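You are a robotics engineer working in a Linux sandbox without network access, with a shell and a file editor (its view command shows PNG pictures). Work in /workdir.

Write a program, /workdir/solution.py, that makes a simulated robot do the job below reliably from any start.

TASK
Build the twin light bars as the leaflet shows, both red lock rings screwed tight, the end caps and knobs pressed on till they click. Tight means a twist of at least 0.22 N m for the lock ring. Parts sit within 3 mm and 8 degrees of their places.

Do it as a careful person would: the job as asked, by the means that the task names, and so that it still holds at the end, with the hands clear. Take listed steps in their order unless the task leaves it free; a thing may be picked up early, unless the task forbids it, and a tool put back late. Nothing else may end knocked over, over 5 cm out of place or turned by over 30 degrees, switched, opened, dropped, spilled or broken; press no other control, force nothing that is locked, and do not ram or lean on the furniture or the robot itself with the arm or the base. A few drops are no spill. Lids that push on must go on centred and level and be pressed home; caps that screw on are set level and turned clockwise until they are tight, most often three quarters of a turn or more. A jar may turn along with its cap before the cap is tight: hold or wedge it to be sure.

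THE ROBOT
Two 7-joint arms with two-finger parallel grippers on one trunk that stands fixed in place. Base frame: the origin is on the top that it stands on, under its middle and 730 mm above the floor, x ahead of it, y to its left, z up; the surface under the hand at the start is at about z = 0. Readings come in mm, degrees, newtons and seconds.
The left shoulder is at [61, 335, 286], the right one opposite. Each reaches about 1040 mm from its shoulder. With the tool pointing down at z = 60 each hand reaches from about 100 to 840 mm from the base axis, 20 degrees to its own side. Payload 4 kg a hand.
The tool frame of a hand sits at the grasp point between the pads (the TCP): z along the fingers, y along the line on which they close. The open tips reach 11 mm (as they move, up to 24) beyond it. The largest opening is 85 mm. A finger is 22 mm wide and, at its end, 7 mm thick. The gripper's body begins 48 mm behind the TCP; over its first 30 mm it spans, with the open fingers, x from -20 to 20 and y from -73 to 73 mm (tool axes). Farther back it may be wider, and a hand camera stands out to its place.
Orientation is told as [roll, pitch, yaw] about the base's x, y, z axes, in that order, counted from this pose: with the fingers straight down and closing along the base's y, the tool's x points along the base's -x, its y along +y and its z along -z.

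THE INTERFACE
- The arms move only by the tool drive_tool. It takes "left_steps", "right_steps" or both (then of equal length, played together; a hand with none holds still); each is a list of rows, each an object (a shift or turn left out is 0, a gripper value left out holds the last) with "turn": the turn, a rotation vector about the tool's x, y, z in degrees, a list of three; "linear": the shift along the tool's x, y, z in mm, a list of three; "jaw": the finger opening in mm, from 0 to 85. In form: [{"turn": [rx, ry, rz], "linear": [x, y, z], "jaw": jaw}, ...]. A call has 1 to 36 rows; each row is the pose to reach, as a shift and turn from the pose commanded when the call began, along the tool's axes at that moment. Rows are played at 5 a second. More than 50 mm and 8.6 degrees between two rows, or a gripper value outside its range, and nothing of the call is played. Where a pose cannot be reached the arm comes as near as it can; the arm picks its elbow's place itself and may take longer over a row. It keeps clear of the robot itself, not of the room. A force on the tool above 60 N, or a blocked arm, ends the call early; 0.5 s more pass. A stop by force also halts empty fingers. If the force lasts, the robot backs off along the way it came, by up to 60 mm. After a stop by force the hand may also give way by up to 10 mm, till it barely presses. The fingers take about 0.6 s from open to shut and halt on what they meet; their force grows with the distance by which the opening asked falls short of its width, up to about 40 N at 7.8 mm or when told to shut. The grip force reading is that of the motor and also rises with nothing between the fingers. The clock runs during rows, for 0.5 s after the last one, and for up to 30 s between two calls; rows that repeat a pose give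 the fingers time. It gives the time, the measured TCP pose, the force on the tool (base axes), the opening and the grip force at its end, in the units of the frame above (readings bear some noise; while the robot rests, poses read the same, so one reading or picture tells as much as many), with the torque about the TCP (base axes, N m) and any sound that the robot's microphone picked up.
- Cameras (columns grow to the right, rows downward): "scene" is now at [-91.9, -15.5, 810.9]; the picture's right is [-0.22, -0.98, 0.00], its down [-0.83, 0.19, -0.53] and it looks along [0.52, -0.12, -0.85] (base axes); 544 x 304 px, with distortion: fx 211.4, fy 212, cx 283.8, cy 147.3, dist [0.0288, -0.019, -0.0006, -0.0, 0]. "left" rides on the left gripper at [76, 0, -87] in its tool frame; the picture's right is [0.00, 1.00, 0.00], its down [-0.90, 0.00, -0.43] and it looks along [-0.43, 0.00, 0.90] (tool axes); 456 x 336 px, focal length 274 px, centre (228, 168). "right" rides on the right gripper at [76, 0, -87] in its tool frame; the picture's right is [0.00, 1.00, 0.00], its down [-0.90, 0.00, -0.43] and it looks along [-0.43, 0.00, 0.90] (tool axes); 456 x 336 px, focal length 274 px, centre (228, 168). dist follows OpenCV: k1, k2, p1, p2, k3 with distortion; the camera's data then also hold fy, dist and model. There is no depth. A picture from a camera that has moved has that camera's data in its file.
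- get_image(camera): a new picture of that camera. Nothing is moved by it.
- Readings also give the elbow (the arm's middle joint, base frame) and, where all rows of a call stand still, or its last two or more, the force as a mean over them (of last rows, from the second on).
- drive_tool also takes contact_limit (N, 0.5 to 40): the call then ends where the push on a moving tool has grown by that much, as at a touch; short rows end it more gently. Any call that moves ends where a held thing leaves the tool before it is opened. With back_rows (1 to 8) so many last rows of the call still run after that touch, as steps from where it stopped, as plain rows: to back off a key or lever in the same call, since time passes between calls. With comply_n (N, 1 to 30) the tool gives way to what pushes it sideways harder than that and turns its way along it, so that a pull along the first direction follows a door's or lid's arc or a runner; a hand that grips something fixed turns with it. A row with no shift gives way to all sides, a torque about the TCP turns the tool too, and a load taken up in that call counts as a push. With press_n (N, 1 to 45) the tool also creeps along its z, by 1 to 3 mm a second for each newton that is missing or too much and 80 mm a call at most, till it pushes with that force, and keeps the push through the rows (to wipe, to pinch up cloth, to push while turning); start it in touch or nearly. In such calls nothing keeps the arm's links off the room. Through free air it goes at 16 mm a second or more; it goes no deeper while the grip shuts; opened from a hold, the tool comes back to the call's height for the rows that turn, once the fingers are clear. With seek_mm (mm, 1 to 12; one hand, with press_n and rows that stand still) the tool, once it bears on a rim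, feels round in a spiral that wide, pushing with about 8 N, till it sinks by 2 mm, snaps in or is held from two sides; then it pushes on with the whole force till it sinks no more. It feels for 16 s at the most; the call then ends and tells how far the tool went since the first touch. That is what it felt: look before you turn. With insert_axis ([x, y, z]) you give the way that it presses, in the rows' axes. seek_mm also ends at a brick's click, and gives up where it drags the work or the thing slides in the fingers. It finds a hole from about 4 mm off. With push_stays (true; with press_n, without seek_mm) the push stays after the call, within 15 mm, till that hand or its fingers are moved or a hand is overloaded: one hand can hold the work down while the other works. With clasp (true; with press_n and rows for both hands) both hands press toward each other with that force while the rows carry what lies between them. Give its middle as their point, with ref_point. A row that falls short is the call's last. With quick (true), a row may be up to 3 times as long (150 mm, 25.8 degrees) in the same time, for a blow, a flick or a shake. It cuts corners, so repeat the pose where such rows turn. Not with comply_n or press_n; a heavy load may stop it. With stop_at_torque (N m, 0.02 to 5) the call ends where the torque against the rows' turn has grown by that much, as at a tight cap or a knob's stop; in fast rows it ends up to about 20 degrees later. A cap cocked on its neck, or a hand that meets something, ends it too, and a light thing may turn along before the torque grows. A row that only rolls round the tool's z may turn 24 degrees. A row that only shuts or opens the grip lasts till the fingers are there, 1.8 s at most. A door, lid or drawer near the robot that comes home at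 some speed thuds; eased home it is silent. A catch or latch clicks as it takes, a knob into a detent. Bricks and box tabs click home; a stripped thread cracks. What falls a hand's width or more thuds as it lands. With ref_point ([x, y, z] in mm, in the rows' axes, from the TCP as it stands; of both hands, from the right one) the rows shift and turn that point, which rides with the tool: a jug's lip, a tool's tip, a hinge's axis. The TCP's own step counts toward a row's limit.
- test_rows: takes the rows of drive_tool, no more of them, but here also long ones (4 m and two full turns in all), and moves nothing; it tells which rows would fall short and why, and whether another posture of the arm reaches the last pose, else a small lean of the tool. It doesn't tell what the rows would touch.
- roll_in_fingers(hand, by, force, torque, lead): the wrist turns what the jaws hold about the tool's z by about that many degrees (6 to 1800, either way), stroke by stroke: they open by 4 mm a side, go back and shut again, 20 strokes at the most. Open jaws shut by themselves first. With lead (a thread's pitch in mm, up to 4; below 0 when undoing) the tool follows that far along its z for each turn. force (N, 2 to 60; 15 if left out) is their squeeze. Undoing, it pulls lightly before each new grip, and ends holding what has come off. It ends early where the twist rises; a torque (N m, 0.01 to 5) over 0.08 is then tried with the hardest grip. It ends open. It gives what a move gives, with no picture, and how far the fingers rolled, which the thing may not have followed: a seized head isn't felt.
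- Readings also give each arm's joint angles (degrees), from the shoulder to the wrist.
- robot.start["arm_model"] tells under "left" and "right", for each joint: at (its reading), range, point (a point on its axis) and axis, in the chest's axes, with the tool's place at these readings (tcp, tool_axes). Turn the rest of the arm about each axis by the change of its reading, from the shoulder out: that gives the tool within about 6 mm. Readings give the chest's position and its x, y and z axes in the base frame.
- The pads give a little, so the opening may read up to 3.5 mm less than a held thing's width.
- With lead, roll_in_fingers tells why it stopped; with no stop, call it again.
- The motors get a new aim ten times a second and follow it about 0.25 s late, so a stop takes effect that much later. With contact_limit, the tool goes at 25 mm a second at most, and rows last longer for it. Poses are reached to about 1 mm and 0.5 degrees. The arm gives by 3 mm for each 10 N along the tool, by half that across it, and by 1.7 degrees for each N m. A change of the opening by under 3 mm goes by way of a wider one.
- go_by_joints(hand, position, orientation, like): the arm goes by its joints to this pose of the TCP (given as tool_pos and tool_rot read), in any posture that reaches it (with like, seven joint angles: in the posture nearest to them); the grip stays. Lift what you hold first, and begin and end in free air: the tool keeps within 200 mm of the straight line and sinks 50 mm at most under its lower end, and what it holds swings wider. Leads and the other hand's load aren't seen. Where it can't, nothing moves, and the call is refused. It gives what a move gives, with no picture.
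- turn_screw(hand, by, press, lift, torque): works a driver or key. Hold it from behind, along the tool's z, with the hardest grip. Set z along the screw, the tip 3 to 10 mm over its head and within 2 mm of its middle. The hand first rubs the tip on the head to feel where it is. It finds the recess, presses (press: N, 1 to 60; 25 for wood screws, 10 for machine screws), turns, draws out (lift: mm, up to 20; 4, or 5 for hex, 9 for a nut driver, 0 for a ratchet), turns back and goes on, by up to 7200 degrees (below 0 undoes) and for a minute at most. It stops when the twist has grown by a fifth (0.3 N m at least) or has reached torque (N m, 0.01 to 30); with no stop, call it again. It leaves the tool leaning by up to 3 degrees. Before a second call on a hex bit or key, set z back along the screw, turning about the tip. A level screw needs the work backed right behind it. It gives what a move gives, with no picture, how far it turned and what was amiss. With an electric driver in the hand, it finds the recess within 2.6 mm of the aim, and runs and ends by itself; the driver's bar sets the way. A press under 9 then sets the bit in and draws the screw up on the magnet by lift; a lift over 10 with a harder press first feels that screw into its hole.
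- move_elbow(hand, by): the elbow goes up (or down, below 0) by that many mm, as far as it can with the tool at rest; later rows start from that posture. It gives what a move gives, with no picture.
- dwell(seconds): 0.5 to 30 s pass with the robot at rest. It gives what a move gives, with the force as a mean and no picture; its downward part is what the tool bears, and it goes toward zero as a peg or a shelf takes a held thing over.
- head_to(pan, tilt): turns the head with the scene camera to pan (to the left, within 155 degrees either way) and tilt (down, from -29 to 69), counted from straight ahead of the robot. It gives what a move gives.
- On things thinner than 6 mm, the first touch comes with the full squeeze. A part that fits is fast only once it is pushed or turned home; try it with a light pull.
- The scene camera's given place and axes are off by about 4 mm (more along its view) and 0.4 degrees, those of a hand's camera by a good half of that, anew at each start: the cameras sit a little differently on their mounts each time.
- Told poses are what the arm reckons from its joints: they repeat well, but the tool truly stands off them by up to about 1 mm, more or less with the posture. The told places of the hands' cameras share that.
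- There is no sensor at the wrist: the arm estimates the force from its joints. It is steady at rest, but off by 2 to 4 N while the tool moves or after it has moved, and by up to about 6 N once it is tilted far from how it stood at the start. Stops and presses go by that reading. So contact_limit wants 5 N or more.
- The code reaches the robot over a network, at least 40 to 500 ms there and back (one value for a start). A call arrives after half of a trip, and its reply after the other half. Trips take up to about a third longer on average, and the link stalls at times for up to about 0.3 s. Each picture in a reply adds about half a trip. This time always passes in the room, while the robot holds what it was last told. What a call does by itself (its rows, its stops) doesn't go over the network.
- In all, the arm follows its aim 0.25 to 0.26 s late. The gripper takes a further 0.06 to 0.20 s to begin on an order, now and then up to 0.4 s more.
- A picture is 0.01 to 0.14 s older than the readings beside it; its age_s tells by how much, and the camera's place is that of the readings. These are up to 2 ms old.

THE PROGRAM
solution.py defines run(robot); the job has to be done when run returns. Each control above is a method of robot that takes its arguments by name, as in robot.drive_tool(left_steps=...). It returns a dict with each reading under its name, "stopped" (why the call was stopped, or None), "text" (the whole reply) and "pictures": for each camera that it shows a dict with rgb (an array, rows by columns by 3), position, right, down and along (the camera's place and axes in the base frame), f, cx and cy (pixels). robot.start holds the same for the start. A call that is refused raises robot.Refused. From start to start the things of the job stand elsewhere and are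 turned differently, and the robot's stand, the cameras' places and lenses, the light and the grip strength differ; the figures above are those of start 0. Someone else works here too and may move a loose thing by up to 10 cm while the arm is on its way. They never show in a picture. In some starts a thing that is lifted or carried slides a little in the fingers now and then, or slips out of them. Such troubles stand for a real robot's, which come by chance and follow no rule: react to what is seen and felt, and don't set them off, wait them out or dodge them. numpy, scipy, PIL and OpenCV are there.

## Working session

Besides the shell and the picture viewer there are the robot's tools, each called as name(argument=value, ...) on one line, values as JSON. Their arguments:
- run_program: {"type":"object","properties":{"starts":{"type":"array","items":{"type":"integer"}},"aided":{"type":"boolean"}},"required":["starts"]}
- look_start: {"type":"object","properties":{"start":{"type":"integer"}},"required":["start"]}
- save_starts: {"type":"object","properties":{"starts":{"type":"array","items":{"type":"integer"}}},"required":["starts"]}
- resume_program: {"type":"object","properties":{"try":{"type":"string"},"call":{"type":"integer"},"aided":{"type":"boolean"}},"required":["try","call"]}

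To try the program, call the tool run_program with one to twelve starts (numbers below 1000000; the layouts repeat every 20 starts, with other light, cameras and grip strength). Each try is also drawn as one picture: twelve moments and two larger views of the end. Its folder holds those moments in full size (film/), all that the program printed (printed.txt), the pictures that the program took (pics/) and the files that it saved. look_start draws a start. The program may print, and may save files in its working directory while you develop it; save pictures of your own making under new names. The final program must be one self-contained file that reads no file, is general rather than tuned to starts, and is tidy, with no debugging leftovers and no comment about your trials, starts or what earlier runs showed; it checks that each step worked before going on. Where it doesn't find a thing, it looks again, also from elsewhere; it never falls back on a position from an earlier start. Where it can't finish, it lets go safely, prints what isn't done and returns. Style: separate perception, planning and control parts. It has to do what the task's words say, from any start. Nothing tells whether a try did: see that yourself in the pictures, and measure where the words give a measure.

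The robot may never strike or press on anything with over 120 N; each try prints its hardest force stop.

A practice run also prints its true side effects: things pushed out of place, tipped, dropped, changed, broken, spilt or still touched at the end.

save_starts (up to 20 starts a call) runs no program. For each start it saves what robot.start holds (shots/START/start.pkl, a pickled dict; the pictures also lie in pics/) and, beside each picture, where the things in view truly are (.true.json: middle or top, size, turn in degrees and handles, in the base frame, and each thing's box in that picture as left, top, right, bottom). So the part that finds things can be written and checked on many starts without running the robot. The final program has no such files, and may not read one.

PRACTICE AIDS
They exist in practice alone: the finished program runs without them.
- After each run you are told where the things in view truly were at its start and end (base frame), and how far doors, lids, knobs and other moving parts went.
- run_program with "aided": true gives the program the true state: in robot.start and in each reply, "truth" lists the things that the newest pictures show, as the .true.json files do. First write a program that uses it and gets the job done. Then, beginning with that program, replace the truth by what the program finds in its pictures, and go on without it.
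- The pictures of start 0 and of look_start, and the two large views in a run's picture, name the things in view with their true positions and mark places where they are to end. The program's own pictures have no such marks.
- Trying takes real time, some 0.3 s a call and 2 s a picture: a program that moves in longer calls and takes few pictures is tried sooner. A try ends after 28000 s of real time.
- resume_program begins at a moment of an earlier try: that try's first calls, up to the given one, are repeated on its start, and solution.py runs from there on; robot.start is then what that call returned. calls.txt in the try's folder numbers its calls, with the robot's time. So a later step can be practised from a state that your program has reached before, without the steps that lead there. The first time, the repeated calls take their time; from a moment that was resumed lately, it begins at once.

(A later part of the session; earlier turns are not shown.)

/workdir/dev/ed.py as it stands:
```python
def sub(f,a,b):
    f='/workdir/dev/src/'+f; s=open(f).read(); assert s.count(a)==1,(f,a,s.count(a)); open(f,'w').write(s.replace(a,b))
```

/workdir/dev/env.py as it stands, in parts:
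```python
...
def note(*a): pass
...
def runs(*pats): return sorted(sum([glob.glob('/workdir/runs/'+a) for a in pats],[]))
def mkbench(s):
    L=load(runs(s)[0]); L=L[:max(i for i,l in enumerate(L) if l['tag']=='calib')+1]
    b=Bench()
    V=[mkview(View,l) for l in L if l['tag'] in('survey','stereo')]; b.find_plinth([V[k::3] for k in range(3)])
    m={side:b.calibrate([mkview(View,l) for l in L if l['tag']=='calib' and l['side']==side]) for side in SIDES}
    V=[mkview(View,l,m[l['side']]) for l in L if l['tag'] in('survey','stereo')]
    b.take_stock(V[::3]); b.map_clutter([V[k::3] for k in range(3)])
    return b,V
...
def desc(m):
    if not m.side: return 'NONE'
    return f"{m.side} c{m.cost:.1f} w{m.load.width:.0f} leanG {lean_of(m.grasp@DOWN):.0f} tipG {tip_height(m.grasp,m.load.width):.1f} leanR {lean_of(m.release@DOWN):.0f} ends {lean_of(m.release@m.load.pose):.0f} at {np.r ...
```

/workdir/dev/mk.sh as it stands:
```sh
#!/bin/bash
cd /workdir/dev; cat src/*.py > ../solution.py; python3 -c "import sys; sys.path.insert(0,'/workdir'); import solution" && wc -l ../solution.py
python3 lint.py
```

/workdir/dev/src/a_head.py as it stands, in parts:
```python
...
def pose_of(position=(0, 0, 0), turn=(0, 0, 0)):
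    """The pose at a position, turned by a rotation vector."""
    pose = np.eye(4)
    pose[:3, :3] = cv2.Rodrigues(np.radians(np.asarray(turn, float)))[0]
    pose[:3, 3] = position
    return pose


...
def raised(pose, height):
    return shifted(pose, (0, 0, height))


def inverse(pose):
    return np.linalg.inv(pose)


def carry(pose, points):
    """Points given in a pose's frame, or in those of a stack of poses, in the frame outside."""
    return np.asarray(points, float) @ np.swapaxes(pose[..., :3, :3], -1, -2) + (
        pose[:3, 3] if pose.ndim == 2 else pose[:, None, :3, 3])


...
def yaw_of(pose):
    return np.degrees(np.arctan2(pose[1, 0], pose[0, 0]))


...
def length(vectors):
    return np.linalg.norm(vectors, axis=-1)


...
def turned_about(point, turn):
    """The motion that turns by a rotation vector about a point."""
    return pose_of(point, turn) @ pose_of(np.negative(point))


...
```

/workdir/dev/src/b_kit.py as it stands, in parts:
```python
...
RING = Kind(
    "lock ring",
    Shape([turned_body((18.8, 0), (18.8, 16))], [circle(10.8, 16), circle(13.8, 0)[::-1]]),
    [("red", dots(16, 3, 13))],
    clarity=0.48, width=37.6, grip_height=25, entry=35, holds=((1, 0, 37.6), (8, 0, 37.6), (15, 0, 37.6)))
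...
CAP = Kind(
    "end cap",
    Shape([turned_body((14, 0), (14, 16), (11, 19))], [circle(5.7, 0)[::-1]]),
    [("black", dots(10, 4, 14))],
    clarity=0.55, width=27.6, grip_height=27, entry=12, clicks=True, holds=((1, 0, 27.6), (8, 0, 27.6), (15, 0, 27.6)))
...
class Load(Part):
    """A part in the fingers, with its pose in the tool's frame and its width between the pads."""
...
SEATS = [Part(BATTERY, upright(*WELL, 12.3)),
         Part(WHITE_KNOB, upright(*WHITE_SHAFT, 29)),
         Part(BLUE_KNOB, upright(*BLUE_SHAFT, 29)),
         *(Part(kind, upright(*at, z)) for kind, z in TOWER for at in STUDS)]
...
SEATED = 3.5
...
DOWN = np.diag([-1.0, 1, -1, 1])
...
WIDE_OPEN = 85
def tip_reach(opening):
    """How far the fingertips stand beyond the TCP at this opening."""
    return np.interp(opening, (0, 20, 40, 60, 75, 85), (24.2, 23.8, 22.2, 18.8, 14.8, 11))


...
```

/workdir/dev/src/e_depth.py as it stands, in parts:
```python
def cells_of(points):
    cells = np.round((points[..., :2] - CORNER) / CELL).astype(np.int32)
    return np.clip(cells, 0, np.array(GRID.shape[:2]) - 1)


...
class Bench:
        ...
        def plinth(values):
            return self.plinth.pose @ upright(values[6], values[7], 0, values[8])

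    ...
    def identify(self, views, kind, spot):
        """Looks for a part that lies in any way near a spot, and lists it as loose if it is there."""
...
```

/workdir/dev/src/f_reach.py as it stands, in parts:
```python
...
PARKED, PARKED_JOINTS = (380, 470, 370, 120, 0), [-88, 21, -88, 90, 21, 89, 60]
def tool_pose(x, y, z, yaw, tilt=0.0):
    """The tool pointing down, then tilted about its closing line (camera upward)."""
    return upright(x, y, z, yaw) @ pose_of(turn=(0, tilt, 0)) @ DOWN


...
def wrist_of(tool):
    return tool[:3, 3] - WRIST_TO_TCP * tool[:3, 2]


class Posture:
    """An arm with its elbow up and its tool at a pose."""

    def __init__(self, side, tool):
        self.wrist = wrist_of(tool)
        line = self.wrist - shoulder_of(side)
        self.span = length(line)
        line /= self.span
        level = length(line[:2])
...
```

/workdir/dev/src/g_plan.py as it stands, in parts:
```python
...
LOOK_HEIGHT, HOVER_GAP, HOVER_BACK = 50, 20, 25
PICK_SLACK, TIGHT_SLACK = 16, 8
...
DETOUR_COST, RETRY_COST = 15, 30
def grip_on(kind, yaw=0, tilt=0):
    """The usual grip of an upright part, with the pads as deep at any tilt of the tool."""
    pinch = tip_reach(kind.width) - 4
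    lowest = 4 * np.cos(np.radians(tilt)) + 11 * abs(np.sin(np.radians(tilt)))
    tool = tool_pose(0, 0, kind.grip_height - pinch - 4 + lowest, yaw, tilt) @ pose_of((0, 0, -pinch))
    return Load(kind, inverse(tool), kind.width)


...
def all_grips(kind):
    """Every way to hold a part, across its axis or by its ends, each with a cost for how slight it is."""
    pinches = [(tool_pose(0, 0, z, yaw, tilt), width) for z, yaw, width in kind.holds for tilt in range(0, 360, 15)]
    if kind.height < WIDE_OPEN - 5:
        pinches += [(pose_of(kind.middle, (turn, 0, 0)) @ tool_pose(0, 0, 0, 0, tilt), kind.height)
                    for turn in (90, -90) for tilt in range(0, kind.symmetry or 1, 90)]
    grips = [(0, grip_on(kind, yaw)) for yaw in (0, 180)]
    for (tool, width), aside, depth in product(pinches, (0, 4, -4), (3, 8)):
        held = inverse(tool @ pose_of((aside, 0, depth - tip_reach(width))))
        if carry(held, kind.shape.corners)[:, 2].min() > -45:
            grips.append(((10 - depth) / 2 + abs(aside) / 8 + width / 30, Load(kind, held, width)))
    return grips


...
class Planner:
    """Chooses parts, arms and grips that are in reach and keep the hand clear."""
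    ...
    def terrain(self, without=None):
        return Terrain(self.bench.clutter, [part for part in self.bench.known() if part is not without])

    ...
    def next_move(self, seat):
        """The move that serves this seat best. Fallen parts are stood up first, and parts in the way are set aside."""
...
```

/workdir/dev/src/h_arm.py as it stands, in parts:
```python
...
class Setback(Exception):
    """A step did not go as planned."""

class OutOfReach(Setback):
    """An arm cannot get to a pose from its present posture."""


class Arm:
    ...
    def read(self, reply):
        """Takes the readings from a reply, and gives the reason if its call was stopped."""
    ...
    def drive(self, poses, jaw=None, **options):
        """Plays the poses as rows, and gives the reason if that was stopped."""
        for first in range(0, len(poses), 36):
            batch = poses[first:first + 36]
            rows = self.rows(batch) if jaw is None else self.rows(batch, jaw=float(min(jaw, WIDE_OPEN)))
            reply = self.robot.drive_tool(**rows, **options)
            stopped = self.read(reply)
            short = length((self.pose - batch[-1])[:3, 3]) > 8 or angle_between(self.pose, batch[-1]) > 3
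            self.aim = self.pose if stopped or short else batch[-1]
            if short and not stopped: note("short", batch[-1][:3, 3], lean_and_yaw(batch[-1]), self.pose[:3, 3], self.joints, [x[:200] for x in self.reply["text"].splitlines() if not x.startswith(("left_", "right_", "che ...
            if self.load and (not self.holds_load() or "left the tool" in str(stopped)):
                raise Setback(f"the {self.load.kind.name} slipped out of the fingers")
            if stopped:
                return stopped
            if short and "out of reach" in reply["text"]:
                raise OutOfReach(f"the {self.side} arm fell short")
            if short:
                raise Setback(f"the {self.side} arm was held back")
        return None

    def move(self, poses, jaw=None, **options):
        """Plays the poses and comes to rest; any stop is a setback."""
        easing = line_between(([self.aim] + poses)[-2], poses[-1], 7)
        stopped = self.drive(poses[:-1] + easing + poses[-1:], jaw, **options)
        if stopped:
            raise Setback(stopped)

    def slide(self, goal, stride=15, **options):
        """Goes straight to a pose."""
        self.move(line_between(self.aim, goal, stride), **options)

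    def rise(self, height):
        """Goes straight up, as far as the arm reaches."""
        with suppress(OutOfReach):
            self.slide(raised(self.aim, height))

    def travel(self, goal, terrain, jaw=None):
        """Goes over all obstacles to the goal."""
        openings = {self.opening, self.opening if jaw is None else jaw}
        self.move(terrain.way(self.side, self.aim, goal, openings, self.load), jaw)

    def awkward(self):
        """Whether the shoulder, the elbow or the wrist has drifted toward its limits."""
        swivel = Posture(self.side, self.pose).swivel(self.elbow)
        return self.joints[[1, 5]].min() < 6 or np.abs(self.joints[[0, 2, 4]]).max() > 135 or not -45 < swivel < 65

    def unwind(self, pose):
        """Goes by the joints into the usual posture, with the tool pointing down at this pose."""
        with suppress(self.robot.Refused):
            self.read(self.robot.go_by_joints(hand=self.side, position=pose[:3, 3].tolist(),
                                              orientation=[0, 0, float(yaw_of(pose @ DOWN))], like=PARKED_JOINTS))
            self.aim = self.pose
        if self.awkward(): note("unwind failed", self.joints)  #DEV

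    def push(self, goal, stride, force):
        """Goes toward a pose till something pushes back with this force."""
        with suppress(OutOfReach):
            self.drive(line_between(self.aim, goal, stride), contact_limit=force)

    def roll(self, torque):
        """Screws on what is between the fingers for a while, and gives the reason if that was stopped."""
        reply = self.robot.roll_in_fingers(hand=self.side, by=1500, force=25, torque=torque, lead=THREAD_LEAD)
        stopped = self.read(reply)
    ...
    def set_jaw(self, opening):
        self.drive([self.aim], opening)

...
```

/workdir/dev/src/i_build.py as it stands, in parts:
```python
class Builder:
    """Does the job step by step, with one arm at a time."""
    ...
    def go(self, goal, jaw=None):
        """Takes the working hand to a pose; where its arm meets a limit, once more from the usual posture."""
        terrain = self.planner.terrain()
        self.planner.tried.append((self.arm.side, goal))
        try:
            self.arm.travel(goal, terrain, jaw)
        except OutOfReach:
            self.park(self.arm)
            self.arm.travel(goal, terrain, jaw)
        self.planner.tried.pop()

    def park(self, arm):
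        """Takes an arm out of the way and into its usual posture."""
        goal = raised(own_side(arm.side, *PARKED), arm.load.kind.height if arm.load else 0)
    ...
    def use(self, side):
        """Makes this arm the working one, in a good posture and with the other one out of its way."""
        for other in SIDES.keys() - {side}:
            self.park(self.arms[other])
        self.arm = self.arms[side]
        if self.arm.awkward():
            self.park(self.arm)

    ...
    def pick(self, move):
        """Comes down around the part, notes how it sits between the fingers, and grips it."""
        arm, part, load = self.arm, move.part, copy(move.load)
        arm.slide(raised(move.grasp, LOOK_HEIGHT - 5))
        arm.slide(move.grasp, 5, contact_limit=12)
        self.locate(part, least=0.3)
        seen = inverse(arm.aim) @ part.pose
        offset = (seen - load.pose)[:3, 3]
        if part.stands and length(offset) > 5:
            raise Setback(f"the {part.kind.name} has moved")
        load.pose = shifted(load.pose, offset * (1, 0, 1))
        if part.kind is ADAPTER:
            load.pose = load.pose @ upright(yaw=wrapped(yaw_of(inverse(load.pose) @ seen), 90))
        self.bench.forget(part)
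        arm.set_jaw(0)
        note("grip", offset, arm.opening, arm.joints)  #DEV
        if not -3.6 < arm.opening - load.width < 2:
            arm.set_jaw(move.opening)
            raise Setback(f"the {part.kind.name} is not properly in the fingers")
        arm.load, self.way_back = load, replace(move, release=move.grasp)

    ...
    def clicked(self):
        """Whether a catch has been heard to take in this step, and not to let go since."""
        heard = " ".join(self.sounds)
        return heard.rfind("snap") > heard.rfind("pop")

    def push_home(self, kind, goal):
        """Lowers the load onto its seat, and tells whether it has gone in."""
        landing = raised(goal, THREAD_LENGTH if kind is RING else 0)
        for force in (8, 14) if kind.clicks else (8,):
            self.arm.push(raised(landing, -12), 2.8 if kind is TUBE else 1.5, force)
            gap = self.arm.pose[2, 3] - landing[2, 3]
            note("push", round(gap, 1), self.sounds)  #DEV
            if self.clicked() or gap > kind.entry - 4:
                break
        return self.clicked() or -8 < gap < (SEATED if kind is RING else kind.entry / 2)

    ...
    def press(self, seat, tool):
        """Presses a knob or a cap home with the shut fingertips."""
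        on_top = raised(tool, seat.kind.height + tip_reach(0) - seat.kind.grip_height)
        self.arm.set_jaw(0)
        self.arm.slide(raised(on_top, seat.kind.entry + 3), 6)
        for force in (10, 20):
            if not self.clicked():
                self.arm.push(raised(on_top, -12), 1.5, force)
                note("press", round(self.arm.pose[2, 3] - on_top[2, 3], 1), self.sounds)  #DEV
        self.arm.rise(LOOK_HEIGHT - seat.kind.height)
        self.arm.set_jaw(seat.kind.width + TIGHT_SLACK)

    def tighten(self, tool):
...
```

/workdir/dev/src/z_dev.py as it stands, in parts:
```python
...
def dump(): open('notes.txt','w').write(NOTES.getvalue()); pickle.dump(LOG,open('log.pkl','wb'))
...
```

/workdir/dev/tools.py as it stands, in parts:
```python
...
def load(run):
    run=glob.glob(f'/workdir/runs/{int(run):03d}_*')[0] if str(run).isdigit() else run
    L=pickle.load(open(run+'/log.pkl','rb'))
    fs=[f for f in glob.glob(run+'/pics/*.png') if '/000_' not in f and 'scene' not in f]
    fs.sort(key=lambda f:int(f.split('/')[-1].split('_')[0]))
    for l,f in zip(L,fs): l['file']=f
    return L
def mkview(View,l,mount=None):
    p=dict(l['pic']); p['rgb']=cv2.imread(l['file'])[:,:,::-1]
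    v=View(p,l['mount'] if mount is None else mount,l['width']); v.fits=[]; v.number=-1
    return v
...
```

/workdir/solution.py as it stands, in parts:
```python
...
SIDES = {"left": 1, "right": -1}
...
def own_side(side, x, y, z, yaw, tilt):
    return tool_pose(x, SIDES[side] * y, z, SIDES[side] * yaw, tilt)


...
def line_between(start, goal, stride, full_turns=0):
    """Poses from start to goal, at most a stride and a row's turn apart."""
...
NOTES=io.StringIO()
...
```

View /tmp/a.png

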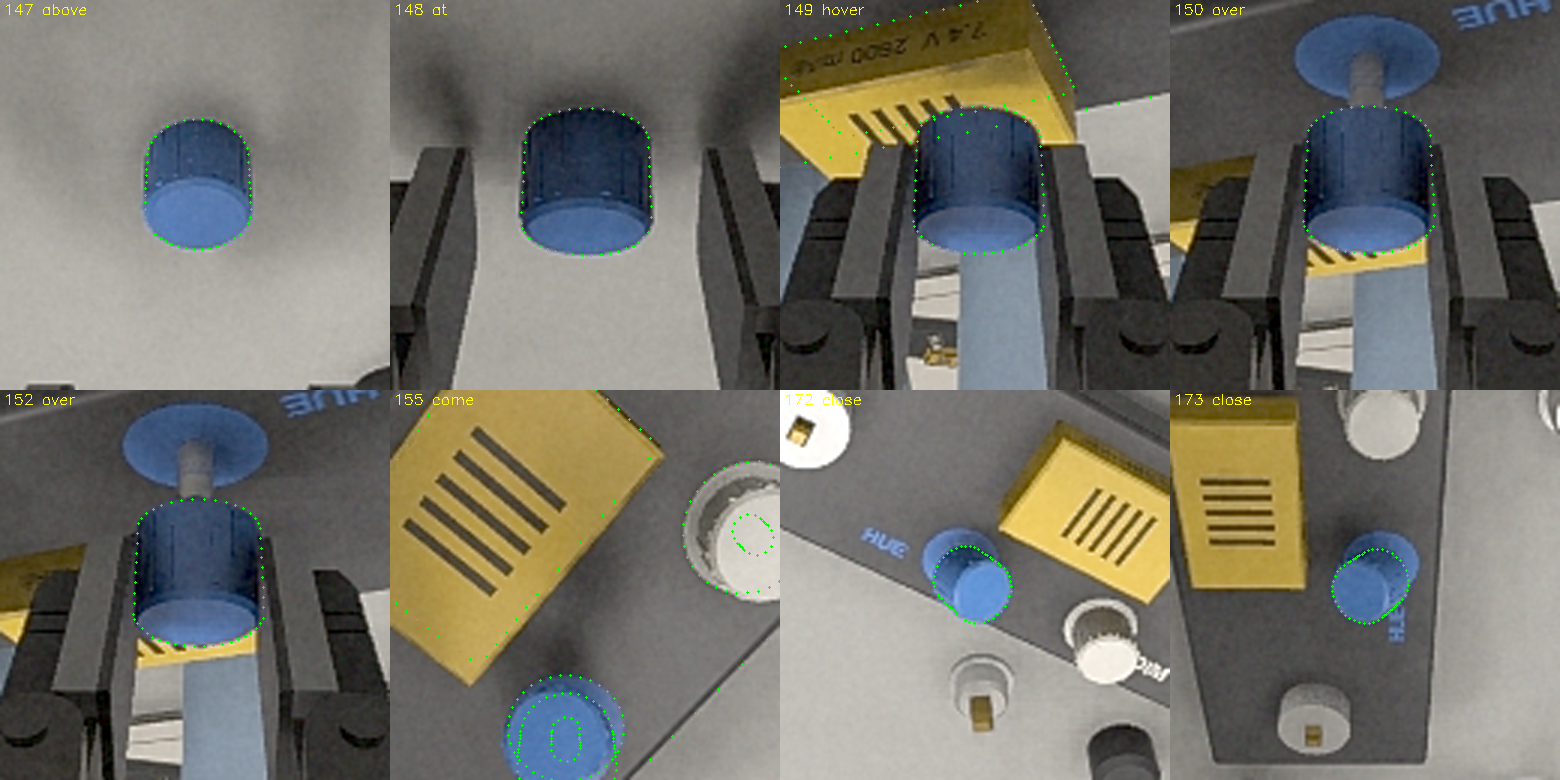

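```bash
cd /workdir/dev; python3 - <<'E'
from ed import sub
sub('h_arm.py','''class OutOfReach(Setback):
''','''class Hindered(Setback):
    """An arm has not got to a pose."""


class OutOfReach(Hindered):
''')
sub('h_arm.py','''raise Setback(f"the {self.side} arm was held back")''','''raise Hindered(f"the {self.side} arm was held back")''')
sub('h_arm.py','''            raise Setback(stopped)''','''            raise Hindered(stopped)''')
sub('h_arm.py','''        """Goes by the joints into the usual posture, with the tool pointing down at this pose."""
        with suppress(self.robot.Refused):
            self.read(self.robot.go_by_joints(hand=self.side, position=pose[:3, 3].tolist(),
                                              orientation=[0, 0, float(yaw_of(pose @ DOWN))], like=PARKED_JOINTS))
            self.aim = self.pose
        if self.awkward(): note("unwind failed", self.joints)  #DEV
''','''        """Goes by the joints into the usual posture, with the tool pointing down at this pose.

        Where the tool would swing too wide on that way, the wrist is straightened first.
        """
        for _ in range(3):
            with suppress(self.robot.Refused):
                self.read(self.robot.go_by_joints(hand=self.side, position=pose[:3, 3].tolist(),
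                                                  orientation=[0, 0, float(yaw_of(pose @ DOWN))], like=PARKED_JOINTS))
                self.aim = self.pose
                if self.awkward(): note("unwind left awkward", self.joints)  #DEV
                return
            note("unwind refused", self.joints)  #DEV
            with suppress(OutOfReach):
                self.slide(straightened(self.aim, self.elbow), 30)
''')
sub('f_reach.py','''class Posture:''','''def straightened(tool, elbow):
    """The tool swung about the wrist, part of the way toward the forearm's line and never lower."""
    forearm = wrist_of(tool) - elbow
    swung = turned_about(wrist_of(tool), 45 * np.cross(tool[:3, 2], forearm / length(forearm))) @ tool
    return raised(swung, max(tool[2, 3] - swung[2, 3], 0))


class Posture:''')
sub('i_build.py','''        terrain = self.planner.terrain()
        self.planner.tried.append((self.arm.side, goal))
        try:
            self.arm.travel(goal, terrain, jaw)
        except OutOfReach:
            self.park(self.arm)
            self.arm.travel(goal, terrain, jaw)
        self.planner.tried.pop()
''','''        terrain = self.planner.terrain()
        try:
            with suppress(OutOfReach):
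                self.arm.travel(goal, terrain, jaw)
                return
            self.park(self.arm)
            self.arm.travel(goal, terrain, jaw)
        except Hindered:
            self.planner.tried.append((self.arm.side, goal))
            raise
''')
sub('i_build.py','''        if not -3.6 < arm.opening - load.width < 2:
''','''        if move.seat is None and arm.opening > 10:
            load.width = arm.opening
        if not -3.6 < arm.opening - load.width < 2:
''')
sub('i_build.py','''-8 < gap < (SEATED if kind is RING else kind.entry / 2)''','''-5 < gap < (SEATED if kind is RING else 2.5)''')
sub('i_build.py','''        self.arm.rise(LOOK_HEIGHT - seat.kind.height)
        self.arm.set_jaw(seat.kind.width + TIGHT_SLACK)
''','''        home = self.clicked() or self.arm.pose[2, 3] < on_top[2, 3] + 1
        self.arm.rise(LOOK_HEIGHT - seat.kind.height)
        self.arm.set_jaw(seat.kind.width + TIGHT_SLACK)
        if not home:
            raise Setback(f"the {seat.kind.name} does not click home")
''')
sub('g_plan.py','''    """Every way to hold a part, across its axis or by its ends, each with a cost for how slight it is."""
    pinches = [(tool_pose(0, 0, z, yaw, tilt), width) for z, yaw, width in kind.holds for tilt in range(0, 360, 15)]
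    if kind.height < WIDE_OPEN - 5:
        pinches += [(pose_of(kind.middle, (turn, 0, 0)) @ tool_pose(0, 0, 0, 0, tilt), kind.height)
                    for turn in (90, -90) for tilt in range(0, kind.symmetry or 1, 90)]
    grips = [(0, grip_on(kind, yaw)) for yaw in (0, 180)]
    for (tool, width), aside, depth in product(pinches, (0, 4, -4), (3, 8)):
        held = inverse(tool @ pose_of((aside, 0, depth - tip_reach(width))))
        if carry(held, kind.shape.corners)[:, 2].min() > -45:
            grips.append(((10 - depth) / 2 + abs(aside) / 8 + width / 30, Load(kind, held, width)))
''','''    """Every way to hold a part (across its axis, by its ends or aslant), each with a cost for how slight it is."""
    pinches = [(0, tool_pose(0, 0, z, yaw, tilt), width) for z, yaw, width in kind.holds for tilt in range(0, 360, 15)]
    by_ends = product([0], (90, -90), range(0, kind.symmetry or 1, 90))
    aslant = product([DETOUR_COST], (30, -30, 60, -60), (60, 90, 120))
    for cost, turn, tilt in (*by_ends, *aslant):
        tool = pose_of(kind.middle, (turn, 0, 0)) @ tool_pose(0, 0, 0, 0, tilt)
        pinches.append((cost, tool, 2 * np.abs(carry(inverse(tool), kind.shape.corners)[:, 1]).max()))
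    grips = [(0, grip_on(kind, yaw)) for yaw in (0, 180)]
    for (cost, tool, width), aside, depth in product(pinches, (0, 4, -4), (3, 8)):
        held = inverse(tool @ pose_of((aside, 0, depth - tip_reach(width))))
        if width < WIDE_OPEN - 5 and carry(held, kind.shape.corners)[:, 2].min() > -45:
            grips.append((cost + (10 - depth) / 2 + abs(aside) / 8 + width / 30, Load(kind, held, width)))
''')
E
cat > t22.py <<'E'
exec(open('env.py').read())
s='023_start11'; b,V=mkbench(s); L=load(runs(s)[0]); b.fitted=SEATS[:16]; b.loose=[]
b.identify([mkview(View,l) for l in L[225:229]],CAP,np.array([392,407,26.]))
pickle.dump((b.plinth.pose,b.clutter,b.work_area,b.loose[0].pose),open('/tmp/b11.pkl','wb'))
p=Planner(b); t=time.time(); m=p.next_move(SEATS[16]); print(desc(m),time.time()-t)
H=p.terrain().heights; c=cells_of(np.array([389,410.]))
print(H[c[0]-20:c[0]+21:2,c[1]-10:c[1]+30:2].clip(0).astype(int))
im=cv2.applyColorMap(np.uint8(H.clip(0,127)*2),cv2.COLORMAP_JET)[::-1,::-1]; cv2.imwrite('/tmp/a.png',cv2.resize(im,None,fx=2,fy=2,interpolation=0))
E
python3 t22.py
```

```text
left c79.8 w34 leanG 29 tipG 3.3 leanR 61 ends 18 at [ 330. -153.    5.] 0.4776334762573242
[[ 0  0  0  0  0  0  0  0  0  0  0  0  0  0  0  0  0 14 40 42]
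 [ 0  0  0  0  0  0  0  0  0  0  0  0  0  0  0  0  0 29 42 42]
 [ 0  0  0  0  0  0  0  0 28 28 28  0  0  0  0  0  0  0  0 40]
 [ 0  0  0  0  0  0  0 28 40 40 40 34 29 29 28  0  0  0  0  0]
 [ 0  0  0  0  0  0  0 28 40 40 40 36 36 28  0  0  0  0  0  0]
 [ 0  0  0  0  0  0 14 28 34 40 42 36 29  0  0  0  0  0  0  0]
 [ 0  0  0  0 14 14 28 28 34 36 40 36 29  0  0  0  0  0  0  0]
 [ 0  0  0 14 27 27 28 34 34 34 40 36 29  0  0  0  0  0  0  0]
 [ 0  0  0 27 27 27 27 29 34 34 40 40 29  0  0  0  0  0  0  0]
 [ 0  0 27 27 27 27 27 27 29 34 40 36 34 28  0  0  0  0  0  0]
 [ 0  0  0 27 27 27 27 27 27 36 40 36 34 29 22  0  0  0  0  0]
 [ 0  0  0  0 27 27 27 27 27 36 40 40 34 29 29 22  0  0  0 22]
 [ 0  0  0  0  0 27 27  0 29 40 40 36 34 29 29 29 29 29 29 29]
 [ 0  0  0  0  0  0  0  0 42 42 40 36 36 34 29 29 29 29 29 29]
 [ 0  0  0  0  0  0  0  0 42 42 40 36 36 36 34 29 29 29 29 36]
 [ 0  0  0  0  0  0  0  0 29 42 40 36 36 36 34 29 22 22 22 34]
 [ 0  0  0  0  0  0  0  0 29 42 40 40 36 34 28 21 21 21 21 21]
 [ 0  0  0  0  0  0  0  0 29 36 42 36 34 28 21 21  0  0  0  0]
 [ 0  0  0  0  0  0  0 29 29 29 42 36 34 21 21  0  0  0  0  0]
 [ 0  0  0  0  0  0  0  0 15 29 36 29 28 21  0  0  0  0  0  0]
 [ 0  0  0  0  0  0  0  0  0 15 15 15 15  0  0  0  0  0  0  0]]
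```

View /tmp/a.png

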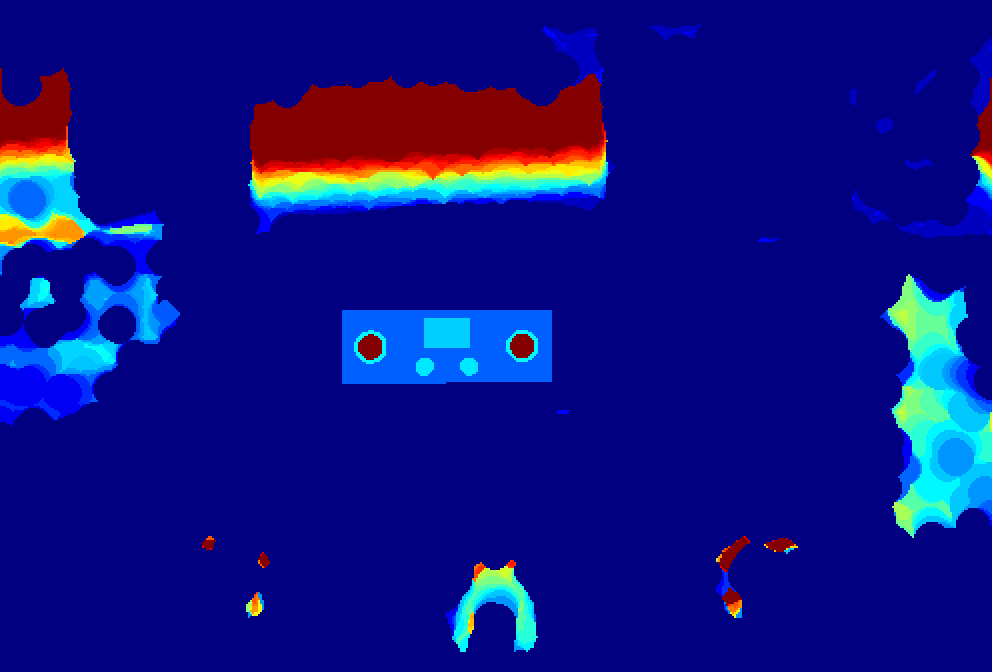

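```bash
cd /workdir/dev; python3 - <<'E'
from ed import sub
sub('i_build.py','''            load.width = arm.opening
''','''            load.width = min(load.width, arm.opening)  # a part that is pinched aslant may turn
''')
E
./mk.sh; cat >> ../solution.py <<'E'
def _run(robot):
    b=Builder(robot)
    for side in SIDES: b.park(b.arms[side])
    for side in SIDES:
        b.use(side); arm=b.arm
        for like in ([-84,19,-81,88,-161,-88,-117],[-84,19,-81,88,161,-88,-117]):
            try:
                g=own_side(side,330,330,150,60,-35)
                arm.move(line_between(arm.aim,raised(g,150),30))
                e=Rotation.from_matrix((arm.aim@DOWN)[:3,:3]).as_euler('xyz',degrees=True)
                j=arm.joints.copy(); print('before',j); j[4]+=-180*np.sign(j[4]); j[5]*=-1; j[6]+=-180*np.sign(j[6])
                arm.read(robot.go_by_joints(hand=side,position=arm.aim[:3,3].tolist(),orientation=e.tolist(),like=j.tolist())); arm.aim=arm.pose
                print('flipped',arm.joints)
            except Exception as x: print('exc',str(x)[:200])
            b.park(arm); print('parked',arm.joints)
    print(NOTES.getvalue()[:2500])
E
```

```text
1954 ../solution.py
unused: ['time']
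long: [1940, 1948, 1950]
```

run_program(starts=[8], aided=true)

```text
start 8: the program ran to its end; ended at 137 s after 22 calls; force stops 0; side effects: none; picture: runs/024_start8/film.png
truly, at the start (base frame, mm): light bar plinth middle [345.0, -10.0, 24.0], turned -90.0 degrees; foot adapter middle [382.0, 173.0, 13.0], turned 109.0 degrees; light stick middle [59.0, 190.0, 54.0], turned 173.0 degrees; diffuser tube middle [178.0, 299.0, 39.0], turned 97.0 degrees; light stick middle [248.0, 175.0, 54.0], turned -166.0 degrees; diffuser tube middle [463.0, -26.0, 39.0], turned 47.0 degrees; foot adapter middle [258.0, -27.0, 13.0], turned 39.0 degrees; light stick middle [108.0, -153.0, 54.0], turned 13.0 degrees; diffuser tube middle [352.0, -247.0, 39.0], turned 111.0 degrees; light stick middle [299.0, -298.0, 54.0], turned -90.0 degrees; diffuser tube middle [437.0, -92.0, 39.0], turned 38.0 degrees; battery pack middle [209.0, 56.0, 15.0], turned 135.0 degrees; lock ring middle [449.0, 124.0, 8.0], turned -7.0 degrees; end cap middle [254.0, -98.0, 10.0], turned -162.0 degrees; blue knob middle [199.0, -25.0, 8.0], turned -9.0 degrees; lock ring middle [412.0, -193.0, 8.0], turned -77.0 degrees
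truly, at the end (base frame, mm): light bar plinth middle [345.0, -10.0, 24.0], turned -90.0 degrees; foot adapter middle [382.0, 173.0, 13.0], turned 109.0 degrees; light stick middle [59.0, 190.0, 54.0], turned 173.0 degrees; diffuser tube middle [178.0, 299.0, 39.0], turned 97.0 degrees; light stick middle [248.0, 175.0, 54.0], turned -166.0 degrees; diffuser tube middle [463.0, -26.0, 39.0], turned 47.0 degrees; foot adapter middle [258.0, -27.0, 13.0], turned 39.0 degrees; light stick middle [108.0, -153.0, 54.0], turned 13.0 degrees; diffuser tube middle [352.0, -247.0, 39.0], turned 111.0 degrees; light stick middle [299.0, -298.0, 54.0], turned -90.0 degrees; diffuser tube middle [437.0, -92.0, 39.0], turned 38.0 degrees; battery pack middle [209.0, 56.0, 15.0], turned 135.0 degrees; lock ring middle [449.0, 124.0, 8.0], turned -7.0 degrees; end cap middle [254.0, -98.0, 10.0], turned -162.0 degrees; blue knob middle [199.0, -25.0, 8.0], turned -9.0 degrees; lock ring middle [412.0, -193.0, 8.0], turned -77.0 degrees
before [ -91.5    5.9 -132.   123.2   41.    73.3   62.4]
flipped [ -84.1    6.7 -125.8  122.8 -138.6  -74.5 -118.4]
parked [-84.   21.3 -84.1  88.4  21.   89.2  60.1]
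before [ -92.7    5.4 -132.2  122.6   40.4   73.3   63.8]
flipped [ -83.8    6.3 -125.1  122.7 -138.9  -74.4 -117.9]
parked [-83.2  21.  -83.2  88.1  20.9  89.4  60.4]
before [-62.  -33.5 -64.  122.7   1.3  55.5 117.1]
flipped [ -59.1  -29.3  -66.1  122.4 -173.2  -56.1  -70.5]
parked [-83.5  21.1 -83.3  88.   20.6  89.5  60.3]
before [ -91.8    5.6 -131.5  122.9   40.6   73.2   63.4]
exc it found no way there; nothing moved
parked [-82.7  18.3 -79.6  88.5  18.5  88.   63.1]
    -1 unwind refused [ -84.    24.1  -88.1   88.4 -156.1  -90.6 -123.7]
    -1 unwind refused [ -62.     8.2  -44.    88.7 -174.8  -85.6 -102. ]
```

```bash
cd /workdir/dev; ./mk.sh
cp -r src src_v2a
```

```text
1954 ../solution.py
unused: ['time']
long: [1940, 1948, 1950]
```

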